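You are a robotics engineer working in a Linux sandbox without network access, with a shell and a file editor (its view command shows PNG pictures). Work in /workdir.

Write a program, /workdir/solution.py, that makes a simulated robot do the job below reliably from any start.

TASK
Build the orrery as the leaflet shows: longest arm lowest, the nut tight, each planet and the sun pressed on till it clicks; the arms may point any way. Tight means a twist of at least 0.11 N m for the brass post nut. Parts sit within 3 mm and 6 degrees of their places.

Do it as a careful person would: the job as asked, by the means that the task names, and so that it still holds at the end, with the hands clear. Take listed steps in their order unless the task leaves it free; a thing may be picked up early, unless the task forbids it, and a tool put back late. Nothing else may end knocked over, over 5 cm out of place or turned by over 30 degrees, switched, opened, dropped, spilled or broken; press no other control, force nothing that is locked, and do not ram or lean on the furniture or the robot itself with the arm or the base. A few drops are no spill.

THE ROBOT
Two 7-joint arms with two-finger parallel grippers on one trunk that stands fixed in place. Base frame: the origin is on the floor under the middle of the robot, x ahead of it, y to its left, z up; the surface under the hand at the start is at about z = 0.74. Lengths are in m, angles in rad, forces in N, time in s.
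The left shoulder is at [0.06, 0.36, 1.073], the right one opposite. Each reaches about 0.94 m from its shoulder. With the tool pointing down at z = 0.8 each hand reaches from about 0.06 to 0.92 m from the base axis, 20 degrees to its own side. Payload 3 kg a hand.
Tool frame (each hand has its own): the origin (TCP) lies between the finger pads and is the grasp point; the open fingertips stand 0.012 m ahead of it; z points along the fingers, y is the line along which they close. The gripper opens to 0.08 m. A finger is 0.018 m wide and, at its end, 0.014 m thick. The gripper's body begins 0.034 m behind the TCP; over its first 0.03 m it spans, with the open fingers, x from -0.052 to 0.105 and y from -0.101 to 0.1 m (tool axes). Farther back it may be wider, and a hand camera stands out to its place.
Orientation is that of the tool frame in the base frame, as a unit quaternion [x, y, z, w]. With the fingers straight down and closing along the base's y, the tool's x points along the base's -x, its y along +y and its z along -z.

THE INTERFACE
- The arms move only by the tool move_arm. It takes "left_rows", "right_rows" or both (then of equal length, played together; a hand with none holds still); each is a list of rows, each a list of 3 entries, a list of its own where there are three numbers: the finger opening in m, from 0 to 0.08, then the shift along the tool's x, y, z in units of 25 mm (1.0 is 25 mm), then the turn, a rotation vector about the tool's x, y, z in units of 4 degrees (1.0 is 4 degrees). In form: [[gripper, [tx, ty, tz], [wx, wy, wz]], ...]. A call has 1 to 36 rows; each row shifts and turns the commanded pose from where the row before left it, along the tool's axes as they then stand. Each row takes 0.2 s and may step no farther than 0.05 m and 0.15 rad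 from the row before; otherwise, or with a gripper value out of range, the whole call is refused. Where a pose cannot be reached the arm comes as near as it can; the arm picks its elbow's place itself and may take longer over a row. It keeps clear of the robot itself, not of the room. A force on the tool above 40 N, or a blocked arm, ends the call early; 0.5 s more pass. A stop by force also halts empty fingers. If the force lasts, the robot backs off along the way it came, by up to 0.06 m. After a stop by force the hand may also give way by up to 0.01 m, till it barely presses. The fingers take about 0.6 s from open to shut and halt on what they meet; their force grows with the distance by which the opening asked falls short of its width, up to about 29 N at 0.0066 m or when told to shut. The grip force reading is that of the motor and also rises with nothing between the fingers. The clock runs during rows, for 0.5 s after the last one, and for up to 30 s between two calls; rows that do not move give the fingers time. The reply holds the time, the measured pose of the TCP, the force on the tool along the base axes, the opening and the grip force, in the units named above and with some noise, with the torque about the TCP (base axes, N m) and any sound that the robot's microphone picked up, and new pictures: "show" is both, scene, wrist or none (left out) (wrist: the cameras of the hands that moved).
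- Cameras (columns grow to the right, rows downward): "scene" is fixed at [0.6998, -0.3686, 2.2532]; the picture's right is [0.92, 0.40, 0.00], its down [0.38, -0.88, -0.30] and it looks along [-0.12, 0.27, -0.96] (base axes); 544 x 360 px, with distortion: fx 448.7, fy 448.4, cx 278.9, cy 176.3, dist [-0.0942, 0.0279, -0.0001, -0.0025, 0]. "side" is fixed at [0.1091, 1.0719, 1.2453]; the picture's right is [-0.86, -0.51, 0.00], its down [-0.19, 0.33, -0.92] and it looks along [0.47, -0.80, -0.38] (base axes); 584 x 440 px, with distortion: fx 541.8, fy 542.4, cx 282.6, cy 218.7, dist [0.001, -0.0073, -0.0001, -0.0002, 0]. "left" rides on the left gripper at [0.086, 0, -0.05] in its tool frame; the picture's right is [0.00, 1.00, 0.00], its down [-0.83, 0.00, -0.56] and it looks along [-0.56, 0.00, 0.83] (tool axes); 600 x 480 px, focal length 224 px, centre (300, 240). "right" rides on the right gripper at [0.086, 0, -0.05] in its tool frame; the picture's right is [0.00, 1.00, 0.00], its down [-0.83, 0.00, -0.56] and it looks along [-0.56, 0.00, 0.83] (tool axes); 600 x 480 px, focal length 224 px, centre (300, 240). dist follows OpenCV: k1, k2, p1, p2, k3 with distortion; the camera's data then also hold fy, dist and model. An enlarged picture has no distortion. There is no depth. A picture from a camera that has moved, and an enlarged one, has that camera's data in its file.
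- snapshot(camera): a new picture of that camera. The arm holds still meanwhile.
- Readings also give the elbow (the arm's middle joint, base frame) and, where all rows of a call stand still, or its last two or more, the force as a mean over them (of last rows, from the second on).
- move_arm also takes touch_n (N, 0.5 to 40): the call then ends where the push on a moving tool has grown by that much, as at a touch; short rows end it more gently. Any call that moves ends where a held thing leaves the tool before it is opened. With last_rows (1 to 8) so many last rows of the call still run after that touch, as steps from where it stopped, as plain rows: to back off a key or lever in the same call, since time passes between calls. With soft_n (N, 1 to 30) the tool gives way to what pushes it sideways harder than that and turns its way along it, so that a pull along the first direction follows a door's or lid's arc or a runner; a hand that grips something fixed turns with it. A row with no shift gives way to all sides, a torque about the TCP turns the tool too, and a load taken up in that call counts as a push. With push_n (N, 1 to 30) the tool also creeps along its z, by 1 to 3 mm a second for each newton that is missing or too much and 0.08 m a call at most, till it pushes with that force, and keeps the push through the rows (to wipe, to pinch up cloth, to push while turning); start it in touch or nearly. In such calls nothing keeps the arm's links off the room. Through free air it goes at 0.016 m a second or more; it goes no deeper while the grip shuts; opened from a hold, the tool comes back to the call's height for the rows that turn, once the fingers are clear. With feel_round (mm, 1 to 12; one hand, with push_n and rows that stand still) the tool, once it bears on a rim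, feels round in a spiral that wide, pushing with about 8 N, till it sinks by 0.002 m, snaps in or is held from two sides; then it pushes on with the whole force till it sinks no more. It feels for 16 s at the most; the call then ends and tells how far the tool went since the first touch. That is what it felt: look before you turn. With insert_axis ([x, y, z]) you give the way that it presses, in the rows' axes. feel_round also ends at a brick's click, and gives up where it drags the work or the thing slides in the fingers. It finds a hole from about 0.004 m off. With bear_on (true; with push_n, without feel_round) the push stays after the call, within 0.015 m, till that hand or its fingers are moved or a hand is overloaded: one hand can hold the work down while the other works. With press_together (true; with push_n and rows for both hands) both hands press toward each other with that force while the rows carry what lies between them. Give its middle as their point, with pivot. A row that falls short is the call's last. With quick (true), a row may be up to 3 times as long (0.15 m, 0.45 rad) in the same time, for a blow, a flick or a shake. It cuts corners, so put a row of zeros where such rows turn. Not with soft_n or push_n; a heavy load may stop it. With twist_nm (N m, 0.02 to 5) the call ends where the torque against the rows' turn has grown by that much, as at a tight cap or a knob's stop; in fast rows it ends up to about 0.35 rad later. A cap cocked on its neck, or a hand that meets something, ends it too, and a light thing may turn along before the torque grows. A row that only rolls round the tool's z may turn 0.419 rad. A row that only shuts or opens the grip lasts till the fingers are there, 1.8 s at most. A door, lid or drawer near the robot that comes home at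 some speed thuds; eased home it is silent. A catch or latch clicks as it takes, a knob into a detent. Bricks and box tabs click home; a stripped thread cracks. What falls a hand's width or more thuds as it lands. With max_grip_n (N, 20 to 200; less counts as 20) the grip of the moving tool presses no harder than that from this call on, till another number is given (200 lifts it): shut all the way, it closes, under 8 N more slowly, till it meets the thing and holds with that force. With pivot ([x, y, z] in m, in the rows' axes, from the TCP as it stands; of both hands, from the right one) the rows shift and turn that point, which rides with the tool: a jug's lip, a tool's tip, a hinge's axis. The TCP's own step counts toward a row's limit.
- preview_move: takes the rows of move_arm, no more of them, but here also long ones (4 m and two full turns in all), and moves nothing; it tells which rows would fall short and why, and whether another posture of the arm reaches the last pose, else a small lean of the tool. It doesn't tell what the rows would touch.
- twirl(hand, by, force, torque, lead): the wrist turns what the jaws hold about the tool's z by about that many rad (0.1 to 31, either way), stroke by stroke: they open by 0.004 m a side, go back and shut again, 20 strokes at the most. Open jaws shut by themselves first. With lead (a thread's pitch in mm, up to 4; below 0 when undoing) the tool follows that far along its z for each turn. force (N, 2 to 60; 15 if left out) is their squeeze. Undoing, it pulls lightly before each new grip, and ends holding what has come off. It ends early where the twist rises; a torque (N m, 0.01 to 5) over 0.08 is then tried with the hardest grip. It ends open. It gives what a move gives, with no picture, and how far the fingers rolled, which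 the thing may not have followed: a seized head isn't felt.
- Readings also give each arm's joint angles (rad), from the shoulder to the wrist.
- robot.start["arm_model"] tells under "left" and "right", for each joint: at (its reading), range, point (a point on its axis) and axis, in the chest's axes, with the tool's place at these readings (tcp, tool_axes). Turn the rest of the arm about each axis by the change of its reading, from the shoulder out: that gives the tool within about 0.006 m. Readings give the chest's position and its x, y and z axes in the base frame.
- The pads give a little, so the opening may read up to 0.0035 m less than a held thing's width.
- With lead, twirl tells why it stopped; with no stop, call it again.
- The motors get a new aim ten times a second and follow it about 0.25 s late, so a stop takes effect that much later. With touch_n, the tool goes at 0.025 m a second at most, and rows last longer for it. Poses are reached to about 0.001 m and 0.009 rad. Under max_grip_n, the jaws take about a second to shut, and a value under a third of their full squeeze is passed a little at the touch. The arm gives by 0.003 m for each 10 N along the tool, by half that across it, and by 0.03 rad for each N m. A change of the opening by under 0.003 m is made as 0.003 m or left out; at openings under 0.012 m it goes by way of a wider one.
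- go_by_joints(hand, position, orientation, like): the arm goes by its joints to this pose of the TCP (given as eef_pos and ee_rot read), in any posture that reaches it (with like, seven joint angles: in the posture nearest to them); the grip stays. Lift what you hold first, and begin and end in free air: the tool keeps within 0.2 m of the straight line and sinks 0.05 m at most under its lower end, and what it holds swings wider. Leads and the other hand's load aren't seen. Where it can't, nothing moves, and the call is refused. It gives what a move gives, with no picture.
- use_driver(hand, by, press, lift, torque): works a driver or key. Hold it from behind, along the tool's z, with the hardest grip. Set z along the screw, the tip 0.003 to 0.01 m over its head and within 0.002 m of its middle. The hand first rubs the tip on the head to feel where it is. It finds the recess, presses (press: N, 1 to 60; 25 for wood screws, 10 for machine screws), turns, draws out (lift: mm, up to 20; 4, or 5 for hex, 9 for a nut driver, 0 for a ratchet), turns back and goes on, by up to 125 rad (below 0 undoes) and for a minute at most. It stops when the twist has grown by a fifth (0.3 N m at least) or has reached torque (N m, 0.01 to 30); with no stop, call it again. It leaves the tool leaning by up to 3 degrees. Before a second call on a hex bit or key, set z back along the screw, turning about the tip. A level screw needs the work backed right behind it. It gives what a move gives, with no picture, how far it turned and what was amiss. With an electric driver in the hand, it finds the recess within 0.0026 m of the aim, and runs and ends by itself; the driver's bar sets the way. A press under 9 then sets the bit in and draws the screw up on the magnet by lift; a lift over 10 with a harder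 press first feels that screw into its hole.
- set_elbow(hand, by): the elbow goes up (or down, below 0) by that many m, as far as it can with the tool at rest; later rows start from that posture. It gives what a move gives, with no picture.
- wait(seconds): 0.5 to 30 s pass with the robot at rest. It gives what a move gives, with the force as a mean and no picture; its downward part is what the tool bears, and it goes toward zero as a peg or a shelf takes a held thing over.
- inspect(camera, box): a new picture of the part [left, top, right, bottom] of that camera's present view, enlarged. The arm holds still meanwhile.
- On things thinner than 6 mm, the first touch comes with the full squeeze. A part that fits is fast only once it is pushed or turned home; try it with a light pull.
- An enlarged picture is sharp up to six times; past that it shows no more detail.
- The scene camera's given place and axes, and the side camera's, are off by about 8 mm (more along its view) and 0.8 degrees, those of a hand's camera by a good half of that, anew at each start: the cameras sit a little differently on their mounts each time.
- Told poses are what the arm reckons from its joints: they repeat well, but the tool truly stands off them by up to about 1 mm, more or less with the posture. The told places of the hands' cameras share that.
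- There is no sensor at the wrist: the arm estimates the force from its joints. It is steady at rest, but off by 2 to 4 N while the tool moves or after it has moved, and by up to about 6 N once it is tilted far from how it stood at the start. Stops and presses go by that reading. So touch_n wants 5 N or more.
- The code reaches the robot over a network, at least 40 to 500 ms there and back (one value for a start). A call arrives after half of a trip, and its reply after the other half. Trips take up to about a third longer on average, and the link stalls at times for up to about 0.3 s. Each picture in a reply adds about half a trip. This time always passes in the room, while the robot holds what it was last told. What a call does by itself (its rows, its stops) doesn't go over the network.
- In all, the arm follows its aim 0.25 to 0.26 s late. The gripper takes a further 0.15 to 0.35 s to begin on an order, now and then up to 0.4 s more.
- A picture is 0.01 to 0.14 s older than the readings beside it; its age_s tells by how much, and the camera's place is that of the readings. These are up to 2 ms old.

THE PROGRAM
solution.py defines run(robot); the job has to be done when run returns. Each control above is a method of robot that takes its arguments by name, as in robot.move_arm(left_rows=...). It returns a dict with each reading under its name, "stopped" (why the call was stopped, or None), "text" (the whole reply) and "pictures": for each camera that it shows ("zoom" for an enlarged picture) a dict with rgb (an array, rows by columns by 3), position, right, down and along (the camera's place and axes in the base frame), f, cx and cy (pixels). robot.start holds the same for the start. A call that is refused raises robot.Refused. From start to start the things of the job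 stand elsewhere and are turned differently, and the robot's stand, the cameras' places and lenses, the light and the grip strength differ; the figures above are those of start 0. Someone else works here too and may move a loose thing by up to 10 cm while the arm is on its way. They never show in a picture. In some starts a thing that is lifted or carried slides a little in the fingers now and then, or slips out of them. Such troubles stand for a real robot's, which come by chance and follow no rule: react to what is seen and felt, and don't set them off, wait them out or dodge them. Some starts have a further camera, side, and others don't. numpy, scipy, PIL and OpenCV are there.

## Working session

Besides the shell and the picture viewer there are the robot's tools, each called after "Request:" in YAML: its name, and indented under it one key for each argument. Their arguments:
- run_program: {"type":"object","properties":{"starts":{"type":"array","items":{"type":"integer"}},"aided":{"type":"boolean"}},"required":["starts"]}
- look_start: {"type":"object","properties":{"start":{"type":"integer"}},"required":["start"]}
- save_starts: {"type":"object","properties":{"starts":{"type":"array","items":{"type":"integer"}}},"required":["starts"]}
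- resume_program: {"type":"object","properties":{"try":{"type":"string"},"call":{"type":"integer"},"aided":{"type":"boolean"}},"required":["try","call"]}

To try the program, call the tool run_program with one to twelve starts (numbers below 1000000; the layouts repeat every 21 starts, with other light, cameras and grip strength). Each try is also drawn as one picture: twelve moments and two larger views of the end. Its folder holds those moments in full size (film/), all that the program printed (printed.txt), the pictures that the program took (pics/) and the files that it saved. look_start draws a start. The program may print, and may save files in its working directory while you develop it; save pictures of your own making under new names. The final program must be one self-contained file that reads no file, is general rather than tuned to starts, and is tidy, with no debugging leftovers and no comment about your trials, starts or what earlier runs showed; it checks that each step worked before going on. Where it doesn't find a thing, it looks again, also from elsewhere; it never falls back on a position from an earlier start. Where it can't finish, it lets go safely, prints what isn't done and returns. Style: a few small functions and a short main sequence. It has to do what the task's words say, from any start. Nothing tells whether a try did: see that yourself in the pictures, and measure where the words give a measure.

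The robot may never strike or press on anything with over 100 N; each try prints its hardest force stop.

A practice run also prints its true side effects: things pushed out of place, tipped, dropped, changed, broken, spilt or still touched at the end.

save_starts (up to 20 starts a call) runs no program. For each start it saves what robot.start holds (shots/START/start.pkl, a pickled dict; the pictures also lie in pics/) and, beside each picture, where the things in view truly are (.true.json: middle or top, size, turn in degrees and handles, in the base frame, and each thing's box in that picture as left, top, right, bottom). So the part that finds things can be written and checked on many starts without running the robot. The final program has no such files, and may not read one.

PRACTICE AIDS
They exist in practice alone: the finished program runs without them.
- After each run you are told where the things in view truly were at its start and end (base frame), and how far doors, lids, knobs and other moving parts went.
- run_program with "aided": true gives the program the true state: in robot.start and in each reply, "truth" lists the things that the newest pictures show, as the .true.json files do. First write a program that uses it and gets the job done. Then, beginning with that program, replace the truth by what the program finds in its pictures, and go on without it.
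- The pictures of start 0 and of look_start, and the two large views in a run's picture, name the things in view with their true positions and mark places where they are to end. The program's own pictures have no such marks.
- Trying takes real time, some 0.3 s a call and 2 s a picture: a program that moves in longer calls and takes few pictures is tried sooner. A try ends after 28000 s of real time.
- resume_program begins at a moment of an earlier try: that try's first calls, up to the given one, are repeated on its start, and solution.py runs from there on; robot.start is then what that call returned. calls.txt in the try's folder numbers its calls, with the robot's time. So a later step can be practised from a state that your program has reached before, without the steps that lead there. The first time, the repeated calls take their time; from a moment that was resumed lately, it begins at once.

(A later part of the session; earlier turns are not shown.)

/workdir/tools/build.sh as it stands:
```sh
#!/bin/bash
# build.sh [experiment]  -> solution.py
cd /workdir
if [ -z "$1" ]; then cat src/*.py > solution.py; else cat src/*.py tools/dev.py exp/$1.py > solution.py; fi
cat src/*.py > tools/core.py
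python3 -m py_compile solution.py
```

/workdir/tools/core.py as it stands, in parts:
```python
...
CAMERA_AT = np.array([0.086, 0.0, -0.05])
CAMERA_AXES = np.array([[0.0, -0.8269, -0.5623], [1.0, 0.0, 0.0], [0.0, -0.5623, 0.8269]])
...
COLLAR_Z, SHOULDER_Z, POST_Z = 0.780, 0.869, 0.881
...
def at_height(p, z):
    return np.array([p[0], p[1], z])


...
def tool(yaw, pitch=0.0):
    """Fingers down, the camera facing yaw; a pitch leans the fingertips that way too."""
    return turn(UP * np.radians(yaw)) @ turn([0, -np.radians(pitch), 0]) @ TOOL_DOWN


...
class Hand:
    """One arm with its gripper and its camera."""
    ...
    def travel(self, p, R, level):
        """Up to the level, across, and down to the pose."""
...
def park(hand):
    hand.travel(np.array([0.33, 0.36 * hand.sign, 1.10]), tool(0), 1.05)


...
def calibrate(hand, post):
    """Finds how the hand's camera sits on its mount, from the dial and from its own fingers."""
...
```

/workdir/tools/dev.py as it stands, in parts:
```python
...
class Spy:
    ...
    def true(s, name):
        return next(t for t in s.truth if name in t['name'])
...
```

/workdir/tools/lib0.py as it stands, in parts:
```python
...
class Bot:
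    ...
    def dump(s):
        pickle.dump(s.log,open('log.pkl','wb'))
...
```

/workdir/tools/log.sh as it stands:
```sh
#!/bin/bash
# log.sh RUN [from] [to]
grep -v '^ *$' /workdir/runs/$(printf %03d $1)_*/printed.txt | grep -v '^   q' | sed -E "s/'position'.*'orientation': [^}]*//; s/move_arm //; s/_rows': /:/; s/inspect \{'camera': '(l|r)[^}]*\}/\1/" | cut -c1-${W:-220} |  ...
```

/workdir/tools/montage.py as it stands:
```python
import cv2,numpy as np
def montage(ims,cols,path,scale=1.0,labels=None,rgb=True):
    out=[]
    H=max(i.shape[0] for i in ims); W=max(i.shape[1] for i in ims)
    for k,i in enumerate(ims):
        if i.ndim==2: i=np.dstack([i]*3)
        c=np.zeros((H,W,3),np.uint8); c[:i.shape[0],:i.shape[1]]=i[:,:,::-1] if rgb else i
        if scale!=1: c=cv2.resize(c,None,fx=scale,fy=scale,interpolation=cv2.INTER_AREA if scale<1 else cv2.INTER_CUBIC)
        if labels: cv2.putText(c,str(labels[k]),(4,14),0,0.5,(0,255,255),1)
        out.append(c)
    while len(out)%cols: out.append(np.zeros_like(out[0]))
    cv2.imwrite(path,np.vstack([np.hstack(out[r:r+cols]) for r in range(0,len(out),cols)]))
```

Request:
resume_program:
  try: "027_start0"
  call: 291
  aided: true

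```text
start 0: the program ran to its end; ended at 651 s after 64 calls; force stops 0; side effects: none; picture: runs/035_start0/film.png
truly, at the start (base frame, m): orrery stand middle [0.478, 0.077, 0.811], turned -23.0 degrees; blue neptune arm middle [0.48, 0.342, 0.808], turned 0.0 degrees; teal uranus arm middle [0.468, -0.102, 0.802], turned 0.0 degrees; yellow saturn arm middle [0.71, 0.603, 0.787], turned -2.0 degrees; brown jupiter arm middle [0.575, -0.152, 0.789], turned 180.0 degrees; red mars arm middle [0.357, 0.478, 0.787], turned -40.0 degrees; green earth arm middle [0.324, -0.009, 0.772], turned 99.0 degrees; white venus arm middle [0.522, 0.252, 0.767], turned -135.0 degrees; grey mercury arm middle [0.534, -0.315, 0.771], turned -87.0 degrees; cream planet ring middle [0.623, -0.272, 0.76], turned -90.0 degrees; blue neptune ball middle [0.706, -0.306, 0.748], turned -32.0 degrees; teal uranus ball middle [0.429, 0.276, 0.749], turned -105.0 degrees; yellow saturn ball middle [0.334, -0.271, 0.758], turned 147.0 degrees; brown jupiter ball middle [0.718, 0.487, 0.753], turned -49.0 degrees; red mars ball middle [0.536, -0.401, 0.746], turned -143.0 degrees; green earth ball middle [0.395, 0.402, 0.756], turned 90.0 degrees
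truly, at the end (base frame, m): orrery stand middle [0.478, 0.077, 0.811], turned -23.0 degrees; blue neptune arm middle [0.478, 0.184, 0.839], turned 90.0 degrees; teal uranus arm middle [0.481, -0.02, 0.842], turned -88.0 degrees; yellow saturn arm middle [0.532, 0.134, 0.847], turned 48.0 degrees; brown jupiter arm middle [0.519, 0.034, 0.851], turned -47.0 degrees; red mars arm middle [0.52, 0.096, 0.861], turned 25.0 degrees; green earth arm middle [0.514, 0.07, 0.866], turned -11.0 degrees; white venus arm middle [0.488, 0.1, 0.873], turned 69.0 degrees; grey mercury arm middle [0.485, 0.061, 0.879], turned -68.0 degrees; cream planet ring middle [0.623, -0.272, 0.76], turned -90.0 degrees; blue neptune ball middle [0.706, -0.306, 0.748], turned -32.0 degrees; teal uranus ball middle [0.429, 0.276, 0.749], turned -105.0 degrees; yellow saturn ball middle [0.334, -0.271, 0.758], turned 147.0 degrees; brown jupiter ball middle [0.718, 0.487, 0.753], turned -49.0 degrees; red mars ball middle [0.536, -0.401, 0.746], turned -143.0 degrees; green earth ball middle [0.396, 0.401, 0.756], turned 99.0 degrees
, np.float64(0.0001208152166829421)], 'orientation': [np.float64(0.0), np.float64(1.0), np.float64(0.0), np.float64(0.0)]} [0.3299, -0.36, 1.0998] F [-0.2, 0.2, -2.6] w 0.0 21.3 
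#64 pic2 snapshot {'camera': 'scene'} ['taken']
[('neptune', 90.0, 0), ('uranus', -88.0, 2), ('saturn', 48.0, 2), ('jupiter', -47.0, 3), ('mars', 25.0, 3), ('earth', -11.0, 3), ('venus', 69.0, 2), ('mercury', -68.0, 3)]
```

```bash
cd /workdir; W=400 tools/log.sh 35 | grep -v '^#'
```

```text
start keys ['right_joint angles', 'right_elbow', 'chest position', 'chest axes', '6.00 times; it has an f, cx and cy of its own', 'truth', 'pictures', 'arm_model']
S mars down 1.0 out 0.2 Fz 0.2 Fr 0.3
S mars down 2.2 out 1.1 Fz -0.2 Fr 0.6
S mars down 3.6 out 1.3 Fz 0.0 Fr 0.5
S mars down 4.1 out 2.1 Fz 1.1 Fr 0.4
S mars down 5.3 out 2.7 Fz 1.9 Fr -0.7
S mars down 5.8 out 3.0 Fz 3.2 Fr 0.4
S mars down 6.6 out 4.1 Fz 4.5 Fr -0.4
S mars down 7.5 out 4.8 Fz 5.4 Fr -1.9
S mars down 7.8 out 5.6 Fz 6.3 Fr -2.5
S mars down 8.3 out 6.3 Fz 7.6 Fr -2.9
S mars down 9.5 out 7.1 Fz 8.3 Fr -3.8
S mars down 9.7 out 7.7 Fz 9.2 Fr -4.4
S mars down 10.4 out 7.9 Fz 10.7 Fr -5.1
S mars down 10.3 out 8.4 Fz 11.1 Fr -5.1
S mars down 10.8 out 9.5 Fz 12.7 Fr -5.4
S mars down 11.3 out 10.0 Fz 14.0 Fr -6.2
S mercury down 0.6 out -0.0 Fz 2.5 Fr 0.5
S mercury down 1.2 out 0.5 Fz 3.9 Fr -0.4
S mercury down 1.6 out 0.8 Fz 5.8 Fr -0.9
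S mercury down 2.0 out 1.5 Fz 6.0 Fr -2.9
S mercury down 2.2 out 1.8 Fz 7.8 Fr -2.5
S mercury down 2.7 out 2.4 Fz 9.5 Fr -4.0
S mercury down 3.0 out 2.7 Fz 11.2 Fr -4.3
S mercury down 3.3 out 3.2 Fz 12.7 Fr -5.3
S mercury down 3.5 out 3.6 Fz 14.5 Fr -5.4
S mercury down 3.8 out 3.7 Fz 16.1 Fr -7.2
S earth down 1.6 out -0.1 Fz -0.3 Fr -0.3
S earth down 2.4 out 0.1 Fz -0.3 Fr -0.2
S earth down 4.0 out 1.3 Fz 2.0 Fr 1.0
S earth down 4.5 out 1.4 Fz 3.1 Fr 1.0
S earth down 5.4 out 2.0 Fz 2.8 Fr -0.8
S earth down 5.9 out 2.3 Fz 4.8 Fr -0.6
S earth down 6.2 out 2.8 Fz 6.6 Fr -2.1
S earth down 6.3 out 3.5 Fz 8.4 Fr -1.7
S earth down 6.6 out 3.7 Fz 8.7 Fr -2.2
S earth down 7.3 out 4.0 Fz 10.1 Fr -4.5
S earth down 8.0 out 4.5 Fz 11.7 Fr -5.7
S earth down 8.3 out 4.8 Fz 12.6 Fr -6.1
S earth down 8.9 out 5.1 Fz 14.7 Fr -7.6
S earth down 9.2 out 5.3 Fz 16.2 Fr -7.9
[('neptune', 90.0, 0), ('uranus', -88.0, 2), ('saturn', 48.0, 2), ('jupiter', -47.0, 3), ('mars', 25.0, 3), ('earth', -11.0, 3), ('venus', 69.0, 2), ('mercury', -68.0, 3)]
```

```bash
cd /workdir
cd tools; cat truth_table.py vis0.py ortho.py | head -120; python3 - <<'E'
import pickle,json,numpy as np,glob
for n in range(20):
    s=pickle.load(open(f'/workdir/shots/{n}/start.pkl','rb'))
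    T={}
    for f in glob.glob(f'/workdir/shots/{n}/pics/*.true.json'):
        d=json.load(open(f)); d=d if isinstance(d,list) else d.get('things',d)
        for t in d: T[t['name']]=t
    print(n,s['left_eef_pos'],s['left_ee_rot'],s['right_eef_pos'],s['right_ee_rot'],T.get('orrery stand',{}).get('centre'),list(s['pictures']),s['chest position'])
E
```

```text
import json,sys,glob
for s in range(21):
    things={}
    for f in glob.glob(f'shots/{s}/pics/*.true.json'):
        for t in json.load(open(f))['things']: things[t['name']]=t
    if not things: continue
    print('start',s,len(things))
    if len(sys.argv)>1 and str(s) in sys.argv[1:]:
        for n,t in sorted(things.items()):
            print('   ',n,t['centre'],t['size'],t['yaw'],t['tilt'],t['foot_top_z'],{k:v for k,v in t.items() if k not in('name','centre','size','yaw','tilt','foot_top_z','box')})
import numpy as np, cv2
from scipy.spatial.transform import Rotation as Rot
np.set_printoptions(precision=4,suppress=True,linewidth=170)
UP=np.array([0,0,1.])
def rot(w): return cv2.Rodrigues(np.array(w,float))[0]
def unit(v): return v/np.linalg.norm(v,axis=-1,keepdims=True)
CAM_R=np.array([[0,-0.8269,-0.5623],[1,0,0],[0,-0.5623,0.8269]]); CAM_P=np.array([0.086,0,-0.05])
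class View:
    def __init__(s,p,fix=np.zeros(7)):
        s.p=p; s.rgb=p['rgb']; s.img=np.sqrt(cv2.GaussianBlur(p['rgb'].astype(np.float32),(0,0),0.7)+4)
        U,_,Vt=np.linalg.svd(np.column_stack([p['right'],p['down'],p['along']])); s.R0=U@Vt; s.p0=np.array(p['position'])
        s.set(fix)
    def set(s,fix):
        s.eye=s.p0+s.R0@fix[:3]; s.R=s.R0@rot(fix[3:6]); s.f=s.p['f']*(1+fix[6]); s.c=np.array([s.p['cx'],s.p['cy']])-0.5
        return s
    def px(s,P):
        v=(np.asarray(P)-s.eye)@s.R
        return s.c+s.f*v[...,:2]/v[...,2:]
    def ray(s,uv):
        uv=np.asarray(uv,float); d=(uv-s.c)/s.f
        return unit(np.concatenate([d,np.ones(d.shape[:-1]+(1,))],-1)@s.R.T)
    def on_level(s,uv,z):
        d=s.ray(uv); return s.eye+d*((z-s.eye[2])/d[...,2:])
    def sample(s,uv,img=None):
        uv=uv.astype(np.float32)
        return cv2.remap(s.img if img is None else img,uv[...,0],uv[...,1],cv2.INTER_LINEAR,borderMode=cv2.BORDER_REPLICATE)
def arc(c,ax,r,eye,a0=-180,a1=180,n=40):
    d=eye-c; u=unit(d-ax*(d@ax)); v=np.cross(ax,u); a=np.radians(np.linspace(a0,a1,n))[:,None]
    return c+r*(np.cos(a)*u+np.sin(a)*v)
def seg(a,b,n=12): return np.linspace(a,b,n)
def sides(a,b,r,eye,n=12):
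    ax=unit(b-a); d=eye-a; d=d-ax*(d@ax); L=np.linalg.norm(d); u=d/L; v=np.cross(ax,u); c=r/L; sn=np.sqrt(1-c*c)
    return [seg(a,b,n)+r*(c*u+sn*v),seg(b,a,n)+r*(c*u-sn*v)]
def outline(c,r,eye,n=48):
    d=eye-c; L=np.linalg.norm(d); ax=d/L
    return arc(c+ax*r*r/L,ax,r*np.sqrt(1-r*r/L/L),c+UP*1+np.array([0.01,0.3,0]),n=n)
def measure(view,curve,win,ridge=False):
    uv=view.px(curve); t=unit(np.gradient(uv,axis=0)); nrm=t[:,::-1]*[1,-1]
    off=np.arange(-win-2,win+2.1,0.5)
    prof=sum(view.sample(uv[:,None]+off[None,:,None]*nrm[:,None]+k*t[:,None]) for k in(-1.5,0,1.5))/3
    if ridge: g=(prof[:,4:-4]*2-prof[:,:-8]-prof[:,8:])[...,:2].sum(-1); off=off[4:-4]
    else: g=np.linalg.norm(prof[:,4:]-prof[:,:-4],axis=-1); off=off[2:-2]
    k=np.clip(np.argmax(g*np.exp(-0.5*(off/win)**2),1),1,len(off)-2); i=np.arange(len(k))
    for _ in range(2): k=np.clip(k+(g[i,k+1]>g[i,k])-(g[i,k-1]>g[i,k]).astype(int),1,len(off)-2)
    a,b,c=g[i,k-1],g[i,k],g[i,k+1]
    d=off[k]+0.25*np.clip((a-c)/np.minimum(a-2*b+c,-1e-6),-1,1)
    ok=(uv[:,0]>3)&(uv[:,0]<view.rgb.shape[1]-4)&(uv[:,1]>3)&(uv[:,1]<view.rgb.shape[0]-4)
    return uv+d[:,None]*nrm,nrm,np.clip(b/1.0,0,1)*ok
def fit(model,x0,sig,wins=(8,4,2),ridge=False):
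    """model(x)->list of (view,curve[,ridge])"""
    x0=np.array(x0,float); sig=np.array(sig,float)*np.ones(len(x0)); z=np.zeros(len(x0))
    def pts(z): return np.concatenate([m[0].px(m[1]) for m in model(x0+z*sig)])
    for win in wins:
        M=[measure(m[0],m[1],win,len(m)>2 and m[2]) for m in model(x0+z*sig)]
        T,N,W=[np.concatenate(a) for a in zip(*M)]
        res=lambda z:((pts(z)-T)*N).sum(1)
        r=res(z); J=np.column_stack([(res(z+e*1e-3)-r)/1e-3 for e in np.eye(len(z))]); dz=np.zeros(len(z))
        for it in range(8):
            rr=r+J@dz; w=W/(1+(rr/max(0.4,win*0.7**it*0.5))**2)
            H=J.T@(J*w[:,None])+np.eye(len(z))
            dz-=np.linalg.solve(H,J.T@(w*rr)+z+dz)
        z+=dz
    r=res(z)
    return x0+z*sig,dict(r=r,W=W,inl=np.sum(W*(abs(r)<1))/len(W),med=np.median(abs(r[W>0.5])),sd=np.sqrt(np.diag(np.linalg.inv(H)))*sig)
def draw(view,curves,scale=1):
    im=cv2.resize(view.rgb,None,fx=scale,fy=scale,interpolation=cv2.INTER_CUBIC).copy()
    for c in curves:
        for u in view.px(c): cv2.circle(im,tuple(np.round(((u+0.5)*scale-0.5)*16).astype(int)),16,(255,0,255),-1,cv2.LINE_AA,4)
    return im
import pickle,sys,json,glob; sys.path.insert(0,'tools')
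import numpy as np, cv2
from montage import montage
def proj(p,P):
    R=np.column_stack([p['right'],p['down'],p['along']]); v=(P-p['position'])@R; xy=v[...,:2]/np.maximum(v[...,2:],1e-3)
    if 'dist' in p:
        k1,k2,p1,p2,k3=p['dist']; r2=np.minimum((xy**2).sum(-1,keepdims=True),1.5); xy=xy*(1+k1*r2+k2*r2*r2)
    return xy*p['f']+[p['cx'],p['cy']]
def ortho(p,z=0.74,res=0.004):
    X,Y=np.meshgrid(np.arange(1.3,0.1,-res),np.arange(1.1,-0.9,-res),indexing='ij')
    uv=proj(p,np.dstack([X,Y,X*0+z])).astype(np.float32)
    im=cv2.remap(p['rgb'],uv,None,cv2.INTER_LINEAR)
    for y in np.arange(-0.8,1.1,0.2):
        c=int(round((1.1-y)/res)); im[::4,c]=[255,255,0]; cv2.putText(im,f'{y:.1f}',(c,295),0,0.35,(255,255,0))
    for x in np.arange(0.2,1.3,0.2):
        c=int(round((1.3-x)/res)); im[c,::4]=[255,255,0]; cv2.putText(im,f'{x:.1f}',(0,c),0,0.35,(255,255,0))
    return im
if __name__=='__main__':
    ims=[]
    for s in range(20):
        st=pickle.load(open(f'shots/{s}/start.pkl','rb')); T={t['name']:t for t in json.load(open(f'shots/{s}/pics/000_scene.true.json'))['things']}
        g=lambda n:T[n]['centre'][:2] if n in T else None
        print(s,'nep',g('blue neptune arm'),'ura',g('teal uranus arm'),'ring',g('cream planet ring'),'stand',g('orrery stand'),'R',st['right_eef_pos'],'L',st['left_eef_pos'])
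        ims.append(ortho(st['pictures']['scene']))
    montage(ims,4,'view/a.png',labels=list(range(20)))
0 [0.4836, 0.0405, 1.0034] [0.0, 1.0, 0.0, 0.0] [0.4371, -0.4278, 1.0728] [0.0, 1.0, 0.0, 0.0] [0.478, 0.077, 0.811] ['scene', 'right', 'left', 'side'] [0.0003, -0.0, 1.073]
1 [0.5868, 0.2072, 1.0667] [0.0, 1.0, 0.0, 0.0] [0.4825, -0.3327, 1.0486] [-0.001, 1.0, 0.0, 0.0] [0.602, 0.115, 0.811] ['scene', 'right', 'left', 'side'] [-0.0001, 0.0, 1.0731]
2 [0.6192, 0.2075, 1.0326] [0.0, 1.0, 0.0, 0.0] [0.5361, -0.24, 1.0024] [0.001, 1.0, 0.0, 0.0] [0.561, 0.159, 0.811] ['scene', 'right', 'left', 'side'] [-0.0001, 0.0, 1.0728]
3 [0.6913, 0.0177, 0.9884] [0.0, 1.0, 0.0, 0.0] [0.4643, -0.4492, 1.0422] [0.0, 1.0, 0.0, 0.0] [0.555, 0.048, 0.811] ['scene', 'right', 'left', 'side'] [-0.0002, 0.0, 1.0731]
4 [0.4072, 0.0519, 1.0542] [0.0, 1.0, 0.0, 0.0] [0.5064, -0.3574, 1.0384] [0.0, 1.0, 0.0, 0.0] [0.608, 0.002, 0.811] ['scene', 'right', 'left', 'side'] [-0.0001, 0.0, 1.073]
5 [0.5069, 0.1535, 1.0162] [0.0, 1.0, 0.0, 0.0] [0.4896, -0.3538, 1.039] [0.001, 1.0, 0.0, 0.0] [0.618, 0.076, 0.811] ['scene', 'right', 'left', 'side'] [0.0, 0.0, 1.073]
6 [0.5569, 0.1359, 1.0322] [0.003, 1.0, 0.001, 0.0] [0.4335, -0.31, 1.0178] [0.001, 1.0, 0.0, 0.0] [0.503, 0.124, 0.811] ['scene', 'right', 'left', 'side'] [0.0001, -0.0, 1.0732]
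7 [0.6177, 0.1701, 0.9856] [-0.001, 1.0, 0.0, -0.001] [0.4553, -0.3799, 1.0596] [0.0, 1.0, 0.0, 0.0] [0.714, 0.038, 0.811] ['scene', 'right', 'left', 'side'] [0.0002, -0.0, 1.0729]
8 [0.4832, 0.0415, 1.0386] [0.001, 1.0, 0.0, 0.0] [0.5792, -0.3438, 1.0881] [-0.001, 1.0, -0.001, -0.001] [0.522, 0.121, 0.811] ['scene', 'right', 'left', 'side'] [0.0002, -0.0001, 1.073]
9 [0.6134, 0.2093, 1.0068] [0.001, 1.0, 0.0, 0.001] [0.4814, -0.3205, 1.0775] [0.001, 1.0, 0.001, 0.0] [0.537, 0.116, 0.811] ['scene', 'right', 'left', 'side'] [-0.0002, -0.0002, 1.073]
10 [0.6672, 0.1451, 0.9952] [0.0, 1.0, 0.0, 0.0] [0.3857, -0.3503, 1.0606] [0.0, 1.0, 0.0, 0.0] [0.613, 0.018, 0.811] ['scene', 'right', 'left', 'side'] [0.0001, 0.0001, 1.073]
11 [0.4997, 0.1706, 1.0806] [0.0, 1.0, 0.0, 0.0] [0.5259, -0.3369, 1.0295] [0.0, 1.0, 0.0, 0.0] [0.558, 0.11, 0.811] ['scene', 'right', 'left', 'side'] [0.0001, -0.0, 1.0729]
12 [0.4062, 0.0593, 1.0507] [0.0, 1.0, 0.0, 0.0] [0.5121, -0.4192, 0.9974] [0.001, 1.0, 0.0, 0.001] [0.51, 0.137, 0.811] ['scene', 'right', 'left', 'side'] [-0.0001, 0.0, 1.0731]
13 [0.5685, 0.1436, 1.0352] [0.001, 1.0, 0.0, 0.0] [0.5807, -0.2371, 1.0548] [0.0, 1.0, 0.0, 0.0] [0.623, 0.127, 0.811] ['scene', 'right', 'left', 'side'] [-0.0001, 0.0001, 1.0731]
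14 [0.5966, 0.2172, 1.0302] [0.0, 1.0, 0.0, 0.0] [0.6252, -0.3124, 1.0254] [0.0, 1.0, 0.0, 0.0] [0.697, 0.085, 0.811] ['scene', 'right', 'left', 'side'] [-0.0001, 0.0001, 1.073]
15 [0.6445, 0.1362, 1.0736] [0.0, 1.0, -0.001, 0.0] [0.4847, -0.3963, 0.9997] [0.0, 1.0, 0.0, 0.0] [0.577, 0.046, 0.811] ['scene', 'right', 'left', 'side'] [0.0, -0.0, 1.0732]
16 [0.5636, -0.0003, 1.0589] [0.0, 1.0, 0.0, 0.001] [0.4898, -0.4451, 1.0353] [0.0, 1.0, 0.0, 0.0] [0.666, 0.003, 0.811] ['scene', 'right', 'left', 'side'] [-0.0001, 0.0003, 1.0728]
17 [0.5182, 0.1643, 1.0564] [0.003, 1.0, 0.002, -0.001] [0.5355, -0.2978, 1.023] [0.002, 1.0, 0.001, 0.0] [0.588, 0.146, 0.811] ['scene', 'right', 'left', 'side'] [-0.0001, 0.0, 1.0729]
18 [0.5115, 0.1013, 1.0587] [0.0, 1.0, 0.0, 0.0] [0.4561, -0.3171, 1.0584] [0.001, 1.0, 0.0, 0.0] [0.499, 0.148, 0.811] ['scene', 'right', 'left', 'side'] [-0.0001, 0.0002, 1.0731]
19 [0.6027, 0.1642, 1.0443] [0.0, 1.0, 0.0, 0.0] [0.4657, -0.2896, 1.0168] [0.001, 1.0, -0.001, -0.001] [0.592, 0.067, 0.811] ['scene', 'right', 'left', 'side'] [-0.0001, -0.0001, 1.073]
```

```bash
cd /workdir
cat > exp/e18.txt <<'E'
def go(robot):
    L,R=hs=[Hand(robot,s) for s in ('left','right')]
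    robot.snapshot(camera='scene')
    post=at_height(robot.true('stand')['centre'],POST_Z)
    out=dict(start={k:v for k,v in robot.start.items() if k!='pictures'},views=[],truth={})
    def keep(h,tag,p=None,zoom=1):
        if p is None: r=robot.snapshot(camera=h.side); pic=r['pictures'][h.side]
        else:
            axes=h.axes@CAMERA_AXES; v=(p-h.at-h.axes@CAMERA_AT)@axes; half=np.array([300,240])/zoom
            m=np.clip([300,240]+223.5*v[:2]/v[2],half,[600,480]-half)
            r=robot.inspect(camera=h.side,box=[int(round(b)) for b in (*(m-half),*(m+half))]); pic=r['pictures']['zoom']
        out['views'].append((h.side,tag,pic))
        for t in r.get('truth') or []: out['truth'][t['name']]=t
    park(R); post=calibrate(L,post); park(L); post=calibrate(R,post); park(R)
    out['post']=post; out['mount']={h.side:h.mount for h in hs}; print(post,out['mount'])
    for h,ys in ((L,(0.1,0.35,0.6)),(R,(-0.1,-0.33))):
        for y in ys:
            h.travel(np.array([0.54,y,1.10]),tool(0,-22),1.05); keep(h,'wide')
            for x in (0.47,0.78): keep(h,'zoom',np.array([x,y,0.74]),2)
        h.travel(np.array([0.45,ys[1],1.10]),tool(0,30),1.05); keep(h,'ahead')
        park(h)
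    pickle.dump(out,open('survey.pkl','wb'))
E
cp exp/e18.txt exp/e18.py; tools/build.sh e18
```

```text
(no output)
```

Request:
run_program:
  starts: [0,1,7,10]
  aided: true

```text
start 0: the program ran to its end; ended at 80 s after 64 calls; force stops 0; side effects: none; picture: runs/036_start0/film.png
truly, at the start (base frame, m): orrery stand middle [0.478, 0.077, 0.811], turned -23.0 degrees; blue neptune arm middle [0.48, 0.342, 0.808], turned 0.0 degrees; teal uranus arm middle [0.468, -0.102, 0.802], turned 0.0 degrees; yellow saturn arm middle [0.71, 0.603, 0.787], turned -2.0 degrees; brown jupiter arm middle [0.575, -0.152, 0.789], turned 180.0 degrees; red mars arm middle [0.357, 0.478, 0.787], turned -40.0 degrees; green earth arm middle [0.324, -0.009, 0.772], turned 99.0 degrees; white venus arm middle [0.522, 0.252, 0.767], turned -135.0 degrees; grey mercury arm middle [0.534, -0.315, 0.771], turned -87.0 degrees; cream planet ring middle [0.623, -0.272, 0.76], turned -90.0 degrees; blue neptune ball middle [0.706, -0.306, 0.748], turned -32.0 degrees; teal uranus ball middle [0.429, 0.276, 0.749], turned -105.0 degrees; yellow saturn ball middle [0.334, -0.271, 0.758], turned 147.0 degrees; brown jupiter ball middle [0.718, 0.487, 0.753], turned -49.0 degrees; red mars ball middle [0.536, -0.401, 0.746], turned -143.0 degrees; green earth ball middle [0.395, 0.402, 0.756], turned 90.0 degrees
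truly, at the end (base frame, m): orrery stand middle [0.478, 0.077, 0.811], turned -23.0 degrees; blue neptune arm middle [0.48, 0.342, 0.808], turned 0.0 degrees; teal uranus arm middle [0.468, -0.102, 0.802], turned 0.0 degrees; yellow saturn arm middle [0.71, 0.603, 0.787], turned -2.0 degrees; brown jupiter arm middle [0.575, -0.152, 0.789], turned 180.0 degrees; red mars arm middle [0.357, 0.478, 0.787], turned -40.0 degrees; green earth arm middle [0.324, -0.009, 0.772], turned 99.0 degrees; white venus arm middle [0.522, 0.252, 0.767], turned -135.0 degrees; grey mercury arm middle [0.534, -0.315, 0.771], turned -87.0 degrees; cream planet ring middle [0.623, -0.272, 0.76], turned -90.0 degrees; blue neptune ball middle [0.706, -0.306, 0.748], turned -32.0 degrees; teal uranus ball middle [0.429, 0.276, 0.749], turned -105.0 degrees; yellow saturn ball middle [0.334, -0.271, 0.758], turned 147.0 degrees; brown jupiter ball middle [0.718, 0.487, 0.753], turned -49.0 degrees; red mars ball middle [0.536, -0.401, 0.746], turned -143.0 degrees; green earth ball middle [0.395, 0.402, 0.756], turned 90.0 degrees
36), np.float64(1.1)], 'like': [np.float64(7.04135466359191e-05), np.float64(-0.9568232523877056), np.float64(0.0), np.float64(2.7787016964444873), np.float64(-2.1261516547106655e-05), np.float64(1.319746546771573), np.float64(0.00012084779068178855)], 'orientation': [np.float64(0.0), np.float64(1.0), np.float64(0.0), np.float64(0.0)]} [0.3302, -0.3601, 1.1003] F [-1.0, -0.3, -3.7] w 0.0697 0.1

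start 1: the program ran to its end; ended at 45 s after 26 calls; force stops 0; side effects: none; picture: runs/036_start1/film.png
truly, at the start (base frame, m): orrery stand middle [0.602, 0.115, 0.811], turned 12.0 degrees; blue neptune arm middle [0.58, 0.342, 0.808], turned 0.0 degrees; teal uranus arm middle [0.568, -0.102, 0.802], turned 0.0 degrees; yellow saturn arm middle [0.655, 0.392, 0.796], turned 180.0 degrees; brown jupiter arm middle [0.909, -0.241, 0.78], turned -89.0 degrees; red mars arm middle [0.518, 0.442, 0.787], turned 0.0 degrees; green earth arm middle [0.608, -0.151, 0.781], turned -14.0 degrees; white venus arm middle [0.644, 0.283, 0.767], turned 163.0 degrees; grey mercury arm middle [0.45, -0.194, 0.771], turned -141.0 degrees; cream planet ring middle [0.723, -0.272, 0.76], turned -90.0 degrees; blue neptune ball middle [0.471, -0.346, 0.748], turned -21.0 degrees; teal uranus ball middle [0.574, 0.282, 0.749], turned -3.0 degrees; yellow saturn ball middle [0.537, -0.03, 0.758], turned 61.0 degrees; brown jupiter ball middle [0.525, 0.258, 0.753], turned -17.0 degrees; red mars ball middle [0.776, -0.012, 0.746], turned -163.0 degrees; green earth ball middle [0.49, 0.227, 0.747], turned 124.0 degrees
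truly, at the end (base frame, m): orrery stand middle [0.602, 0.115, 0.811], turned 12.0 degrees; blue neptune arm middle [0.58, 0.342, 0.808], turned 0.0 degrees; teal uranus arm middle [0.568, -0.102, 0.802], turned 0.0 degrees; yellow saturn arm middle [0.655, 0.392, 0.796], turned 180.0 degrees; brown jupiter arm middle [0.909, -0.241, 0.78], turned -89.0 degrees; red mars arm middle [0.518, 0.442, 0.787], turned 0.0 degrees; green earth arm middle [0.608, -0.151, 0.781], turned -14.0 degrees; white venus arm middle [0.644, 0.283, 0.767], turned 163.0 degrees; grey mercury arm middle [0.45, -0.194, 0.771], turned -141.0 degrees; cream planet ring middle [0.723, -0.272, 0.76], turned -90.0 degrees; blue neptune ball middle [0.471, -0.346, 0.748], turned -21.0 degrees; teal uranus ball middle [0.574, 0.282, 0.749], turned -3.0 degrees; yellow saturn ball middle [0.537, -0.03, 0.758], turned 61.0 degrees; brown jupiter ball middle [0.525, 0.258, 0.753], turned -17.0 degrees; red mars ball middle [0.776, -0.012, 0.746], turned -163.0 degrees; green earth ball middle [0.49, 0.227, 0.747], turned 124.0 degrees
oat64(0.3989819426340352), np.float64(-0.7995008070434103)], 'orientation': [np.float64(-0.4881480035599667), np.float64(0.8454971437791755), np.float64(0.10821980696905142), np.float64(0.1874422040556936)]} [0.5244, -0.0192, 1.0045] F [0.8, 0.0, -0.3] w 0.0799 0.1 
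#26 pic11 inspect {'camera': 'right', 'box': [180, 87, 420, 279]} 
FAILED Failed('the right hand cannot reach [0.608 0.118 0.963]')

start 7: the program ran to its end; ended at 13 s after 8 calls; force stops 0; side effects: none; picture: runs/036_start7/film.png
truly, at the start (base frame, m): orrery stand middle [0.714, 0.038, 0.811], turned -87.0 degrees; blue neptune arm middle [0.68, 0.242, 0.808], turned 0.0 degrees; teal uranus arm middle [0.668, -0.202, 0.802], turned 0.0 degrees; yellow saturn arm middle [0.755, 0.292, 0.796], turned -180.0 degrees; brown jupiter arm middle [0.684, -0.521, 0.78], turned -26.0 degrees; red mars arm middle [0.606, 0.166, 0.778], turned -2.0 degrees; green earth arm middle [0.746, -0.118, 0.772], turned 106.0 degrees; white venus arm middle [0.55, 0.534, 0.767], turned 62.0 degrees; grey mercury arm middle [0.759, -0.291, 0.771], turned 23.0 degrees; cream planet ring middle [0.823, -0.372, 0.76], turned -90.0 degrees; blue neptune ball middle [0.689, -0.418, 0.757], turned 5.0 degrees; teal uranus ball middle [0.577, 0.104, 0.749], turned -161.0 degrees; yellow saturn ball middle [0.611, -0.104, 0.758], turned 155.0 degrees; brown jupiter ball middle [0.633, 0.398, 0.765], turned 56.0 degrees; red mars ball middle [0.926, -0.393, 0.746], turned 47.0 degrees; green earth ball middle [0.842, 0.087, 0.747], turned 89.0 degrees
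truly, at the end (base frame, m): orrery stand middle [0.714, 0.038, 0.811], turned -87.0 degrees; blue neptune arm middle [0.68, 0.242, 0.808], turned 0.0 degrees; teal uranus arm middle [0.668, -0.202, 0.802], turned 0.0 degrees; yellow saturn arm middle [0.755, 0.292, 0.796], turned -180.0 degrees; brown jupiter arm middle [0.684, -0.521, 0.78], turned -26.0 degrees; red mars arm middle [0.606, 0.166, 0.778], turned -2.0 degrees; green earth arm middle [0.746, -0.118, 0.772], turned 106.0 degrees; white venus arm middle [0.55, 0.534, 0.767], turned 62.0 degrees; grey mercury arm middle [0.759, -0.291, 0.771], turned 23.0 degrees; cream planet ring middle [0.823, -0.372, 0.76], turned -90.0 degrees; blue neptune ball middle [0.689, -0.418, 0.757], turned 5.0 degrees; teal uranus ball middle [0.577, 0.104, 0.749], turned -161.0 degrees; yellow saturn ball middle [0.611, -0.104, 0.758], turned 155.0 degrees; brown jupiter ball middle [0.633, 0.398, 0.765], turned 56.0 degrees; red mars ball middle [0.926, -0.393, 0.746], turned 47.0 degrees; green earth ball middle [0.842, 0.087, 0.747], turned 89.0 degrees
 np.float64(0.5866104489789838), np.float64(-1.2008213534133834)], 'orientation': [np.float64(0.4881480035599667), np.float64(0.8454971437791755), np.float64(-0.10821980696905142), np.float64(0.1874422040556936)]} [0.6362, 0.1724, 1.0053] F [-0.6, 0.6, -0.3] w 0.08 0.2 
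#8 pic4 inspect {'camera': 'left', 'box': [179, 87, 419, 279]} 
FAILED Failed('the left hand cannot reach [0.72  0.036 0.963]')

start 10: the program ran to its end; ended at 92 s after 64 calls; force stops 0; side effects: none; picture: runs/036_start10/film.png
truly, at the start (base frame, m): orrery stand middle [0.613, 0.018, 0.811], turned -87.0 degrees; blue neptune arm middle [0.63, 0.242, 0.808], turned 0.0 degrees; teal uranus arm middle [0.618, -0.202, 0.802], turned 0.0 degrees; yellow saturn arm middle [0.79, 0.553, 0.787], turned 164.0 degrees; brown jupiter arm middle [0.645, -0.121, 0.78], turned 167.0 degrees; red mars arm middle [0.523, 0.314, 0.787], turned 13.0 degrees; green earth arm middle [0.575, -0.413, 0.781], turned -25.0 degrees; white venus arm middle [0.586, 0.154, 0.767], turned 124.0 degrees; grey mercury arm middle [0.704, -0.313, 0.771], turned -172.0 degrees; cream planet ring middle [0.773, -0.372, 0.76], turned -90.0 degrees; blue neptune ball middle [0.491, -0.054, 0.748], turned 133.0 degrees; teal uranus ball middle [0.55, 0.371, 0.758], turned -87.0 degrees; yellow saturn ball middle [0.768, -0.198, 0.767], turned -80.0 degrees; brown jupiter ball middle [0.668, 0.174, 0.753], turned -3.0 degrees; red mars ball middle [0.497, -0.335, 0.755], turned 110.0 degrees; green earth ball middle [0.517, 0.205, 0.747], turned -137.0 degrees
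truly, at the end (base frame, m): orrery stand middle [0.613, 0.018, 0.811], turned -87.0 degrees; blue neptune arm middle [0.63, 0.242, 0.808], turned 0.0 degrees; teal uranus arm middle [0.618, -0.202, 0.802], turned 0.0 degrees; yellow saturn arm middle [0.79, 0.553, 0.787], turned 164.0 degrees; brown jupiter arm middle [0.645, -0.121, 0.78], turned 167.0 degrees; red mars arm middle [0.523, 0.314, 0.787], turned 13.0 degrees; green earth arm middle [0.575, -0.413, 0.781], turned -25.0 degrees; white venus arm middle [0.586, 0.154, 0.767], turned 124.0 degrees; grey mercury arm middle [0.704, -0.313, 0.771], turned -172.0 degrees; cream planet ring middle [0.773, -0.372, 0.76], turned -90.0 degrees; blue neptune ball middle [0.491, -0.054, 0.748], turned 133.0 degrees; teal uranus ball middle [0.55, 0.371, 0.758], turned -87.0 degrees; yellow saturn ball middle [0.768, -0.198, 0.767], turned -80.0 degrees; brown jupiter ball middle [0.668, 0.174, 0.753], turned -3.0 degrees; red mars ball middle [0.497, -0.335, 0.755], turned 110.0 degrees; green earth ball middle [0.517, 0.205, 0.747], turned -137.0 degrees
36), np.float64(1.1)], 'like': [np.float64(-0.0005679787932230017), np.float64(-0.9559239848831784), np.float64(0.0), np.float64(2.7782301383214847), np.float64(4.728328314221643e-05), np.float64(1.3192619587501466), np.float64(-0.0004898721428564201)], 'orientation': [np.float64(0.0), np.float64(1.0), np.float64(0.0), np.float64(0.0)]} [0.3301, -0.3589, 1.0996] F [1.1, -2.0, -2.6] w 0.0703 0.1
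```

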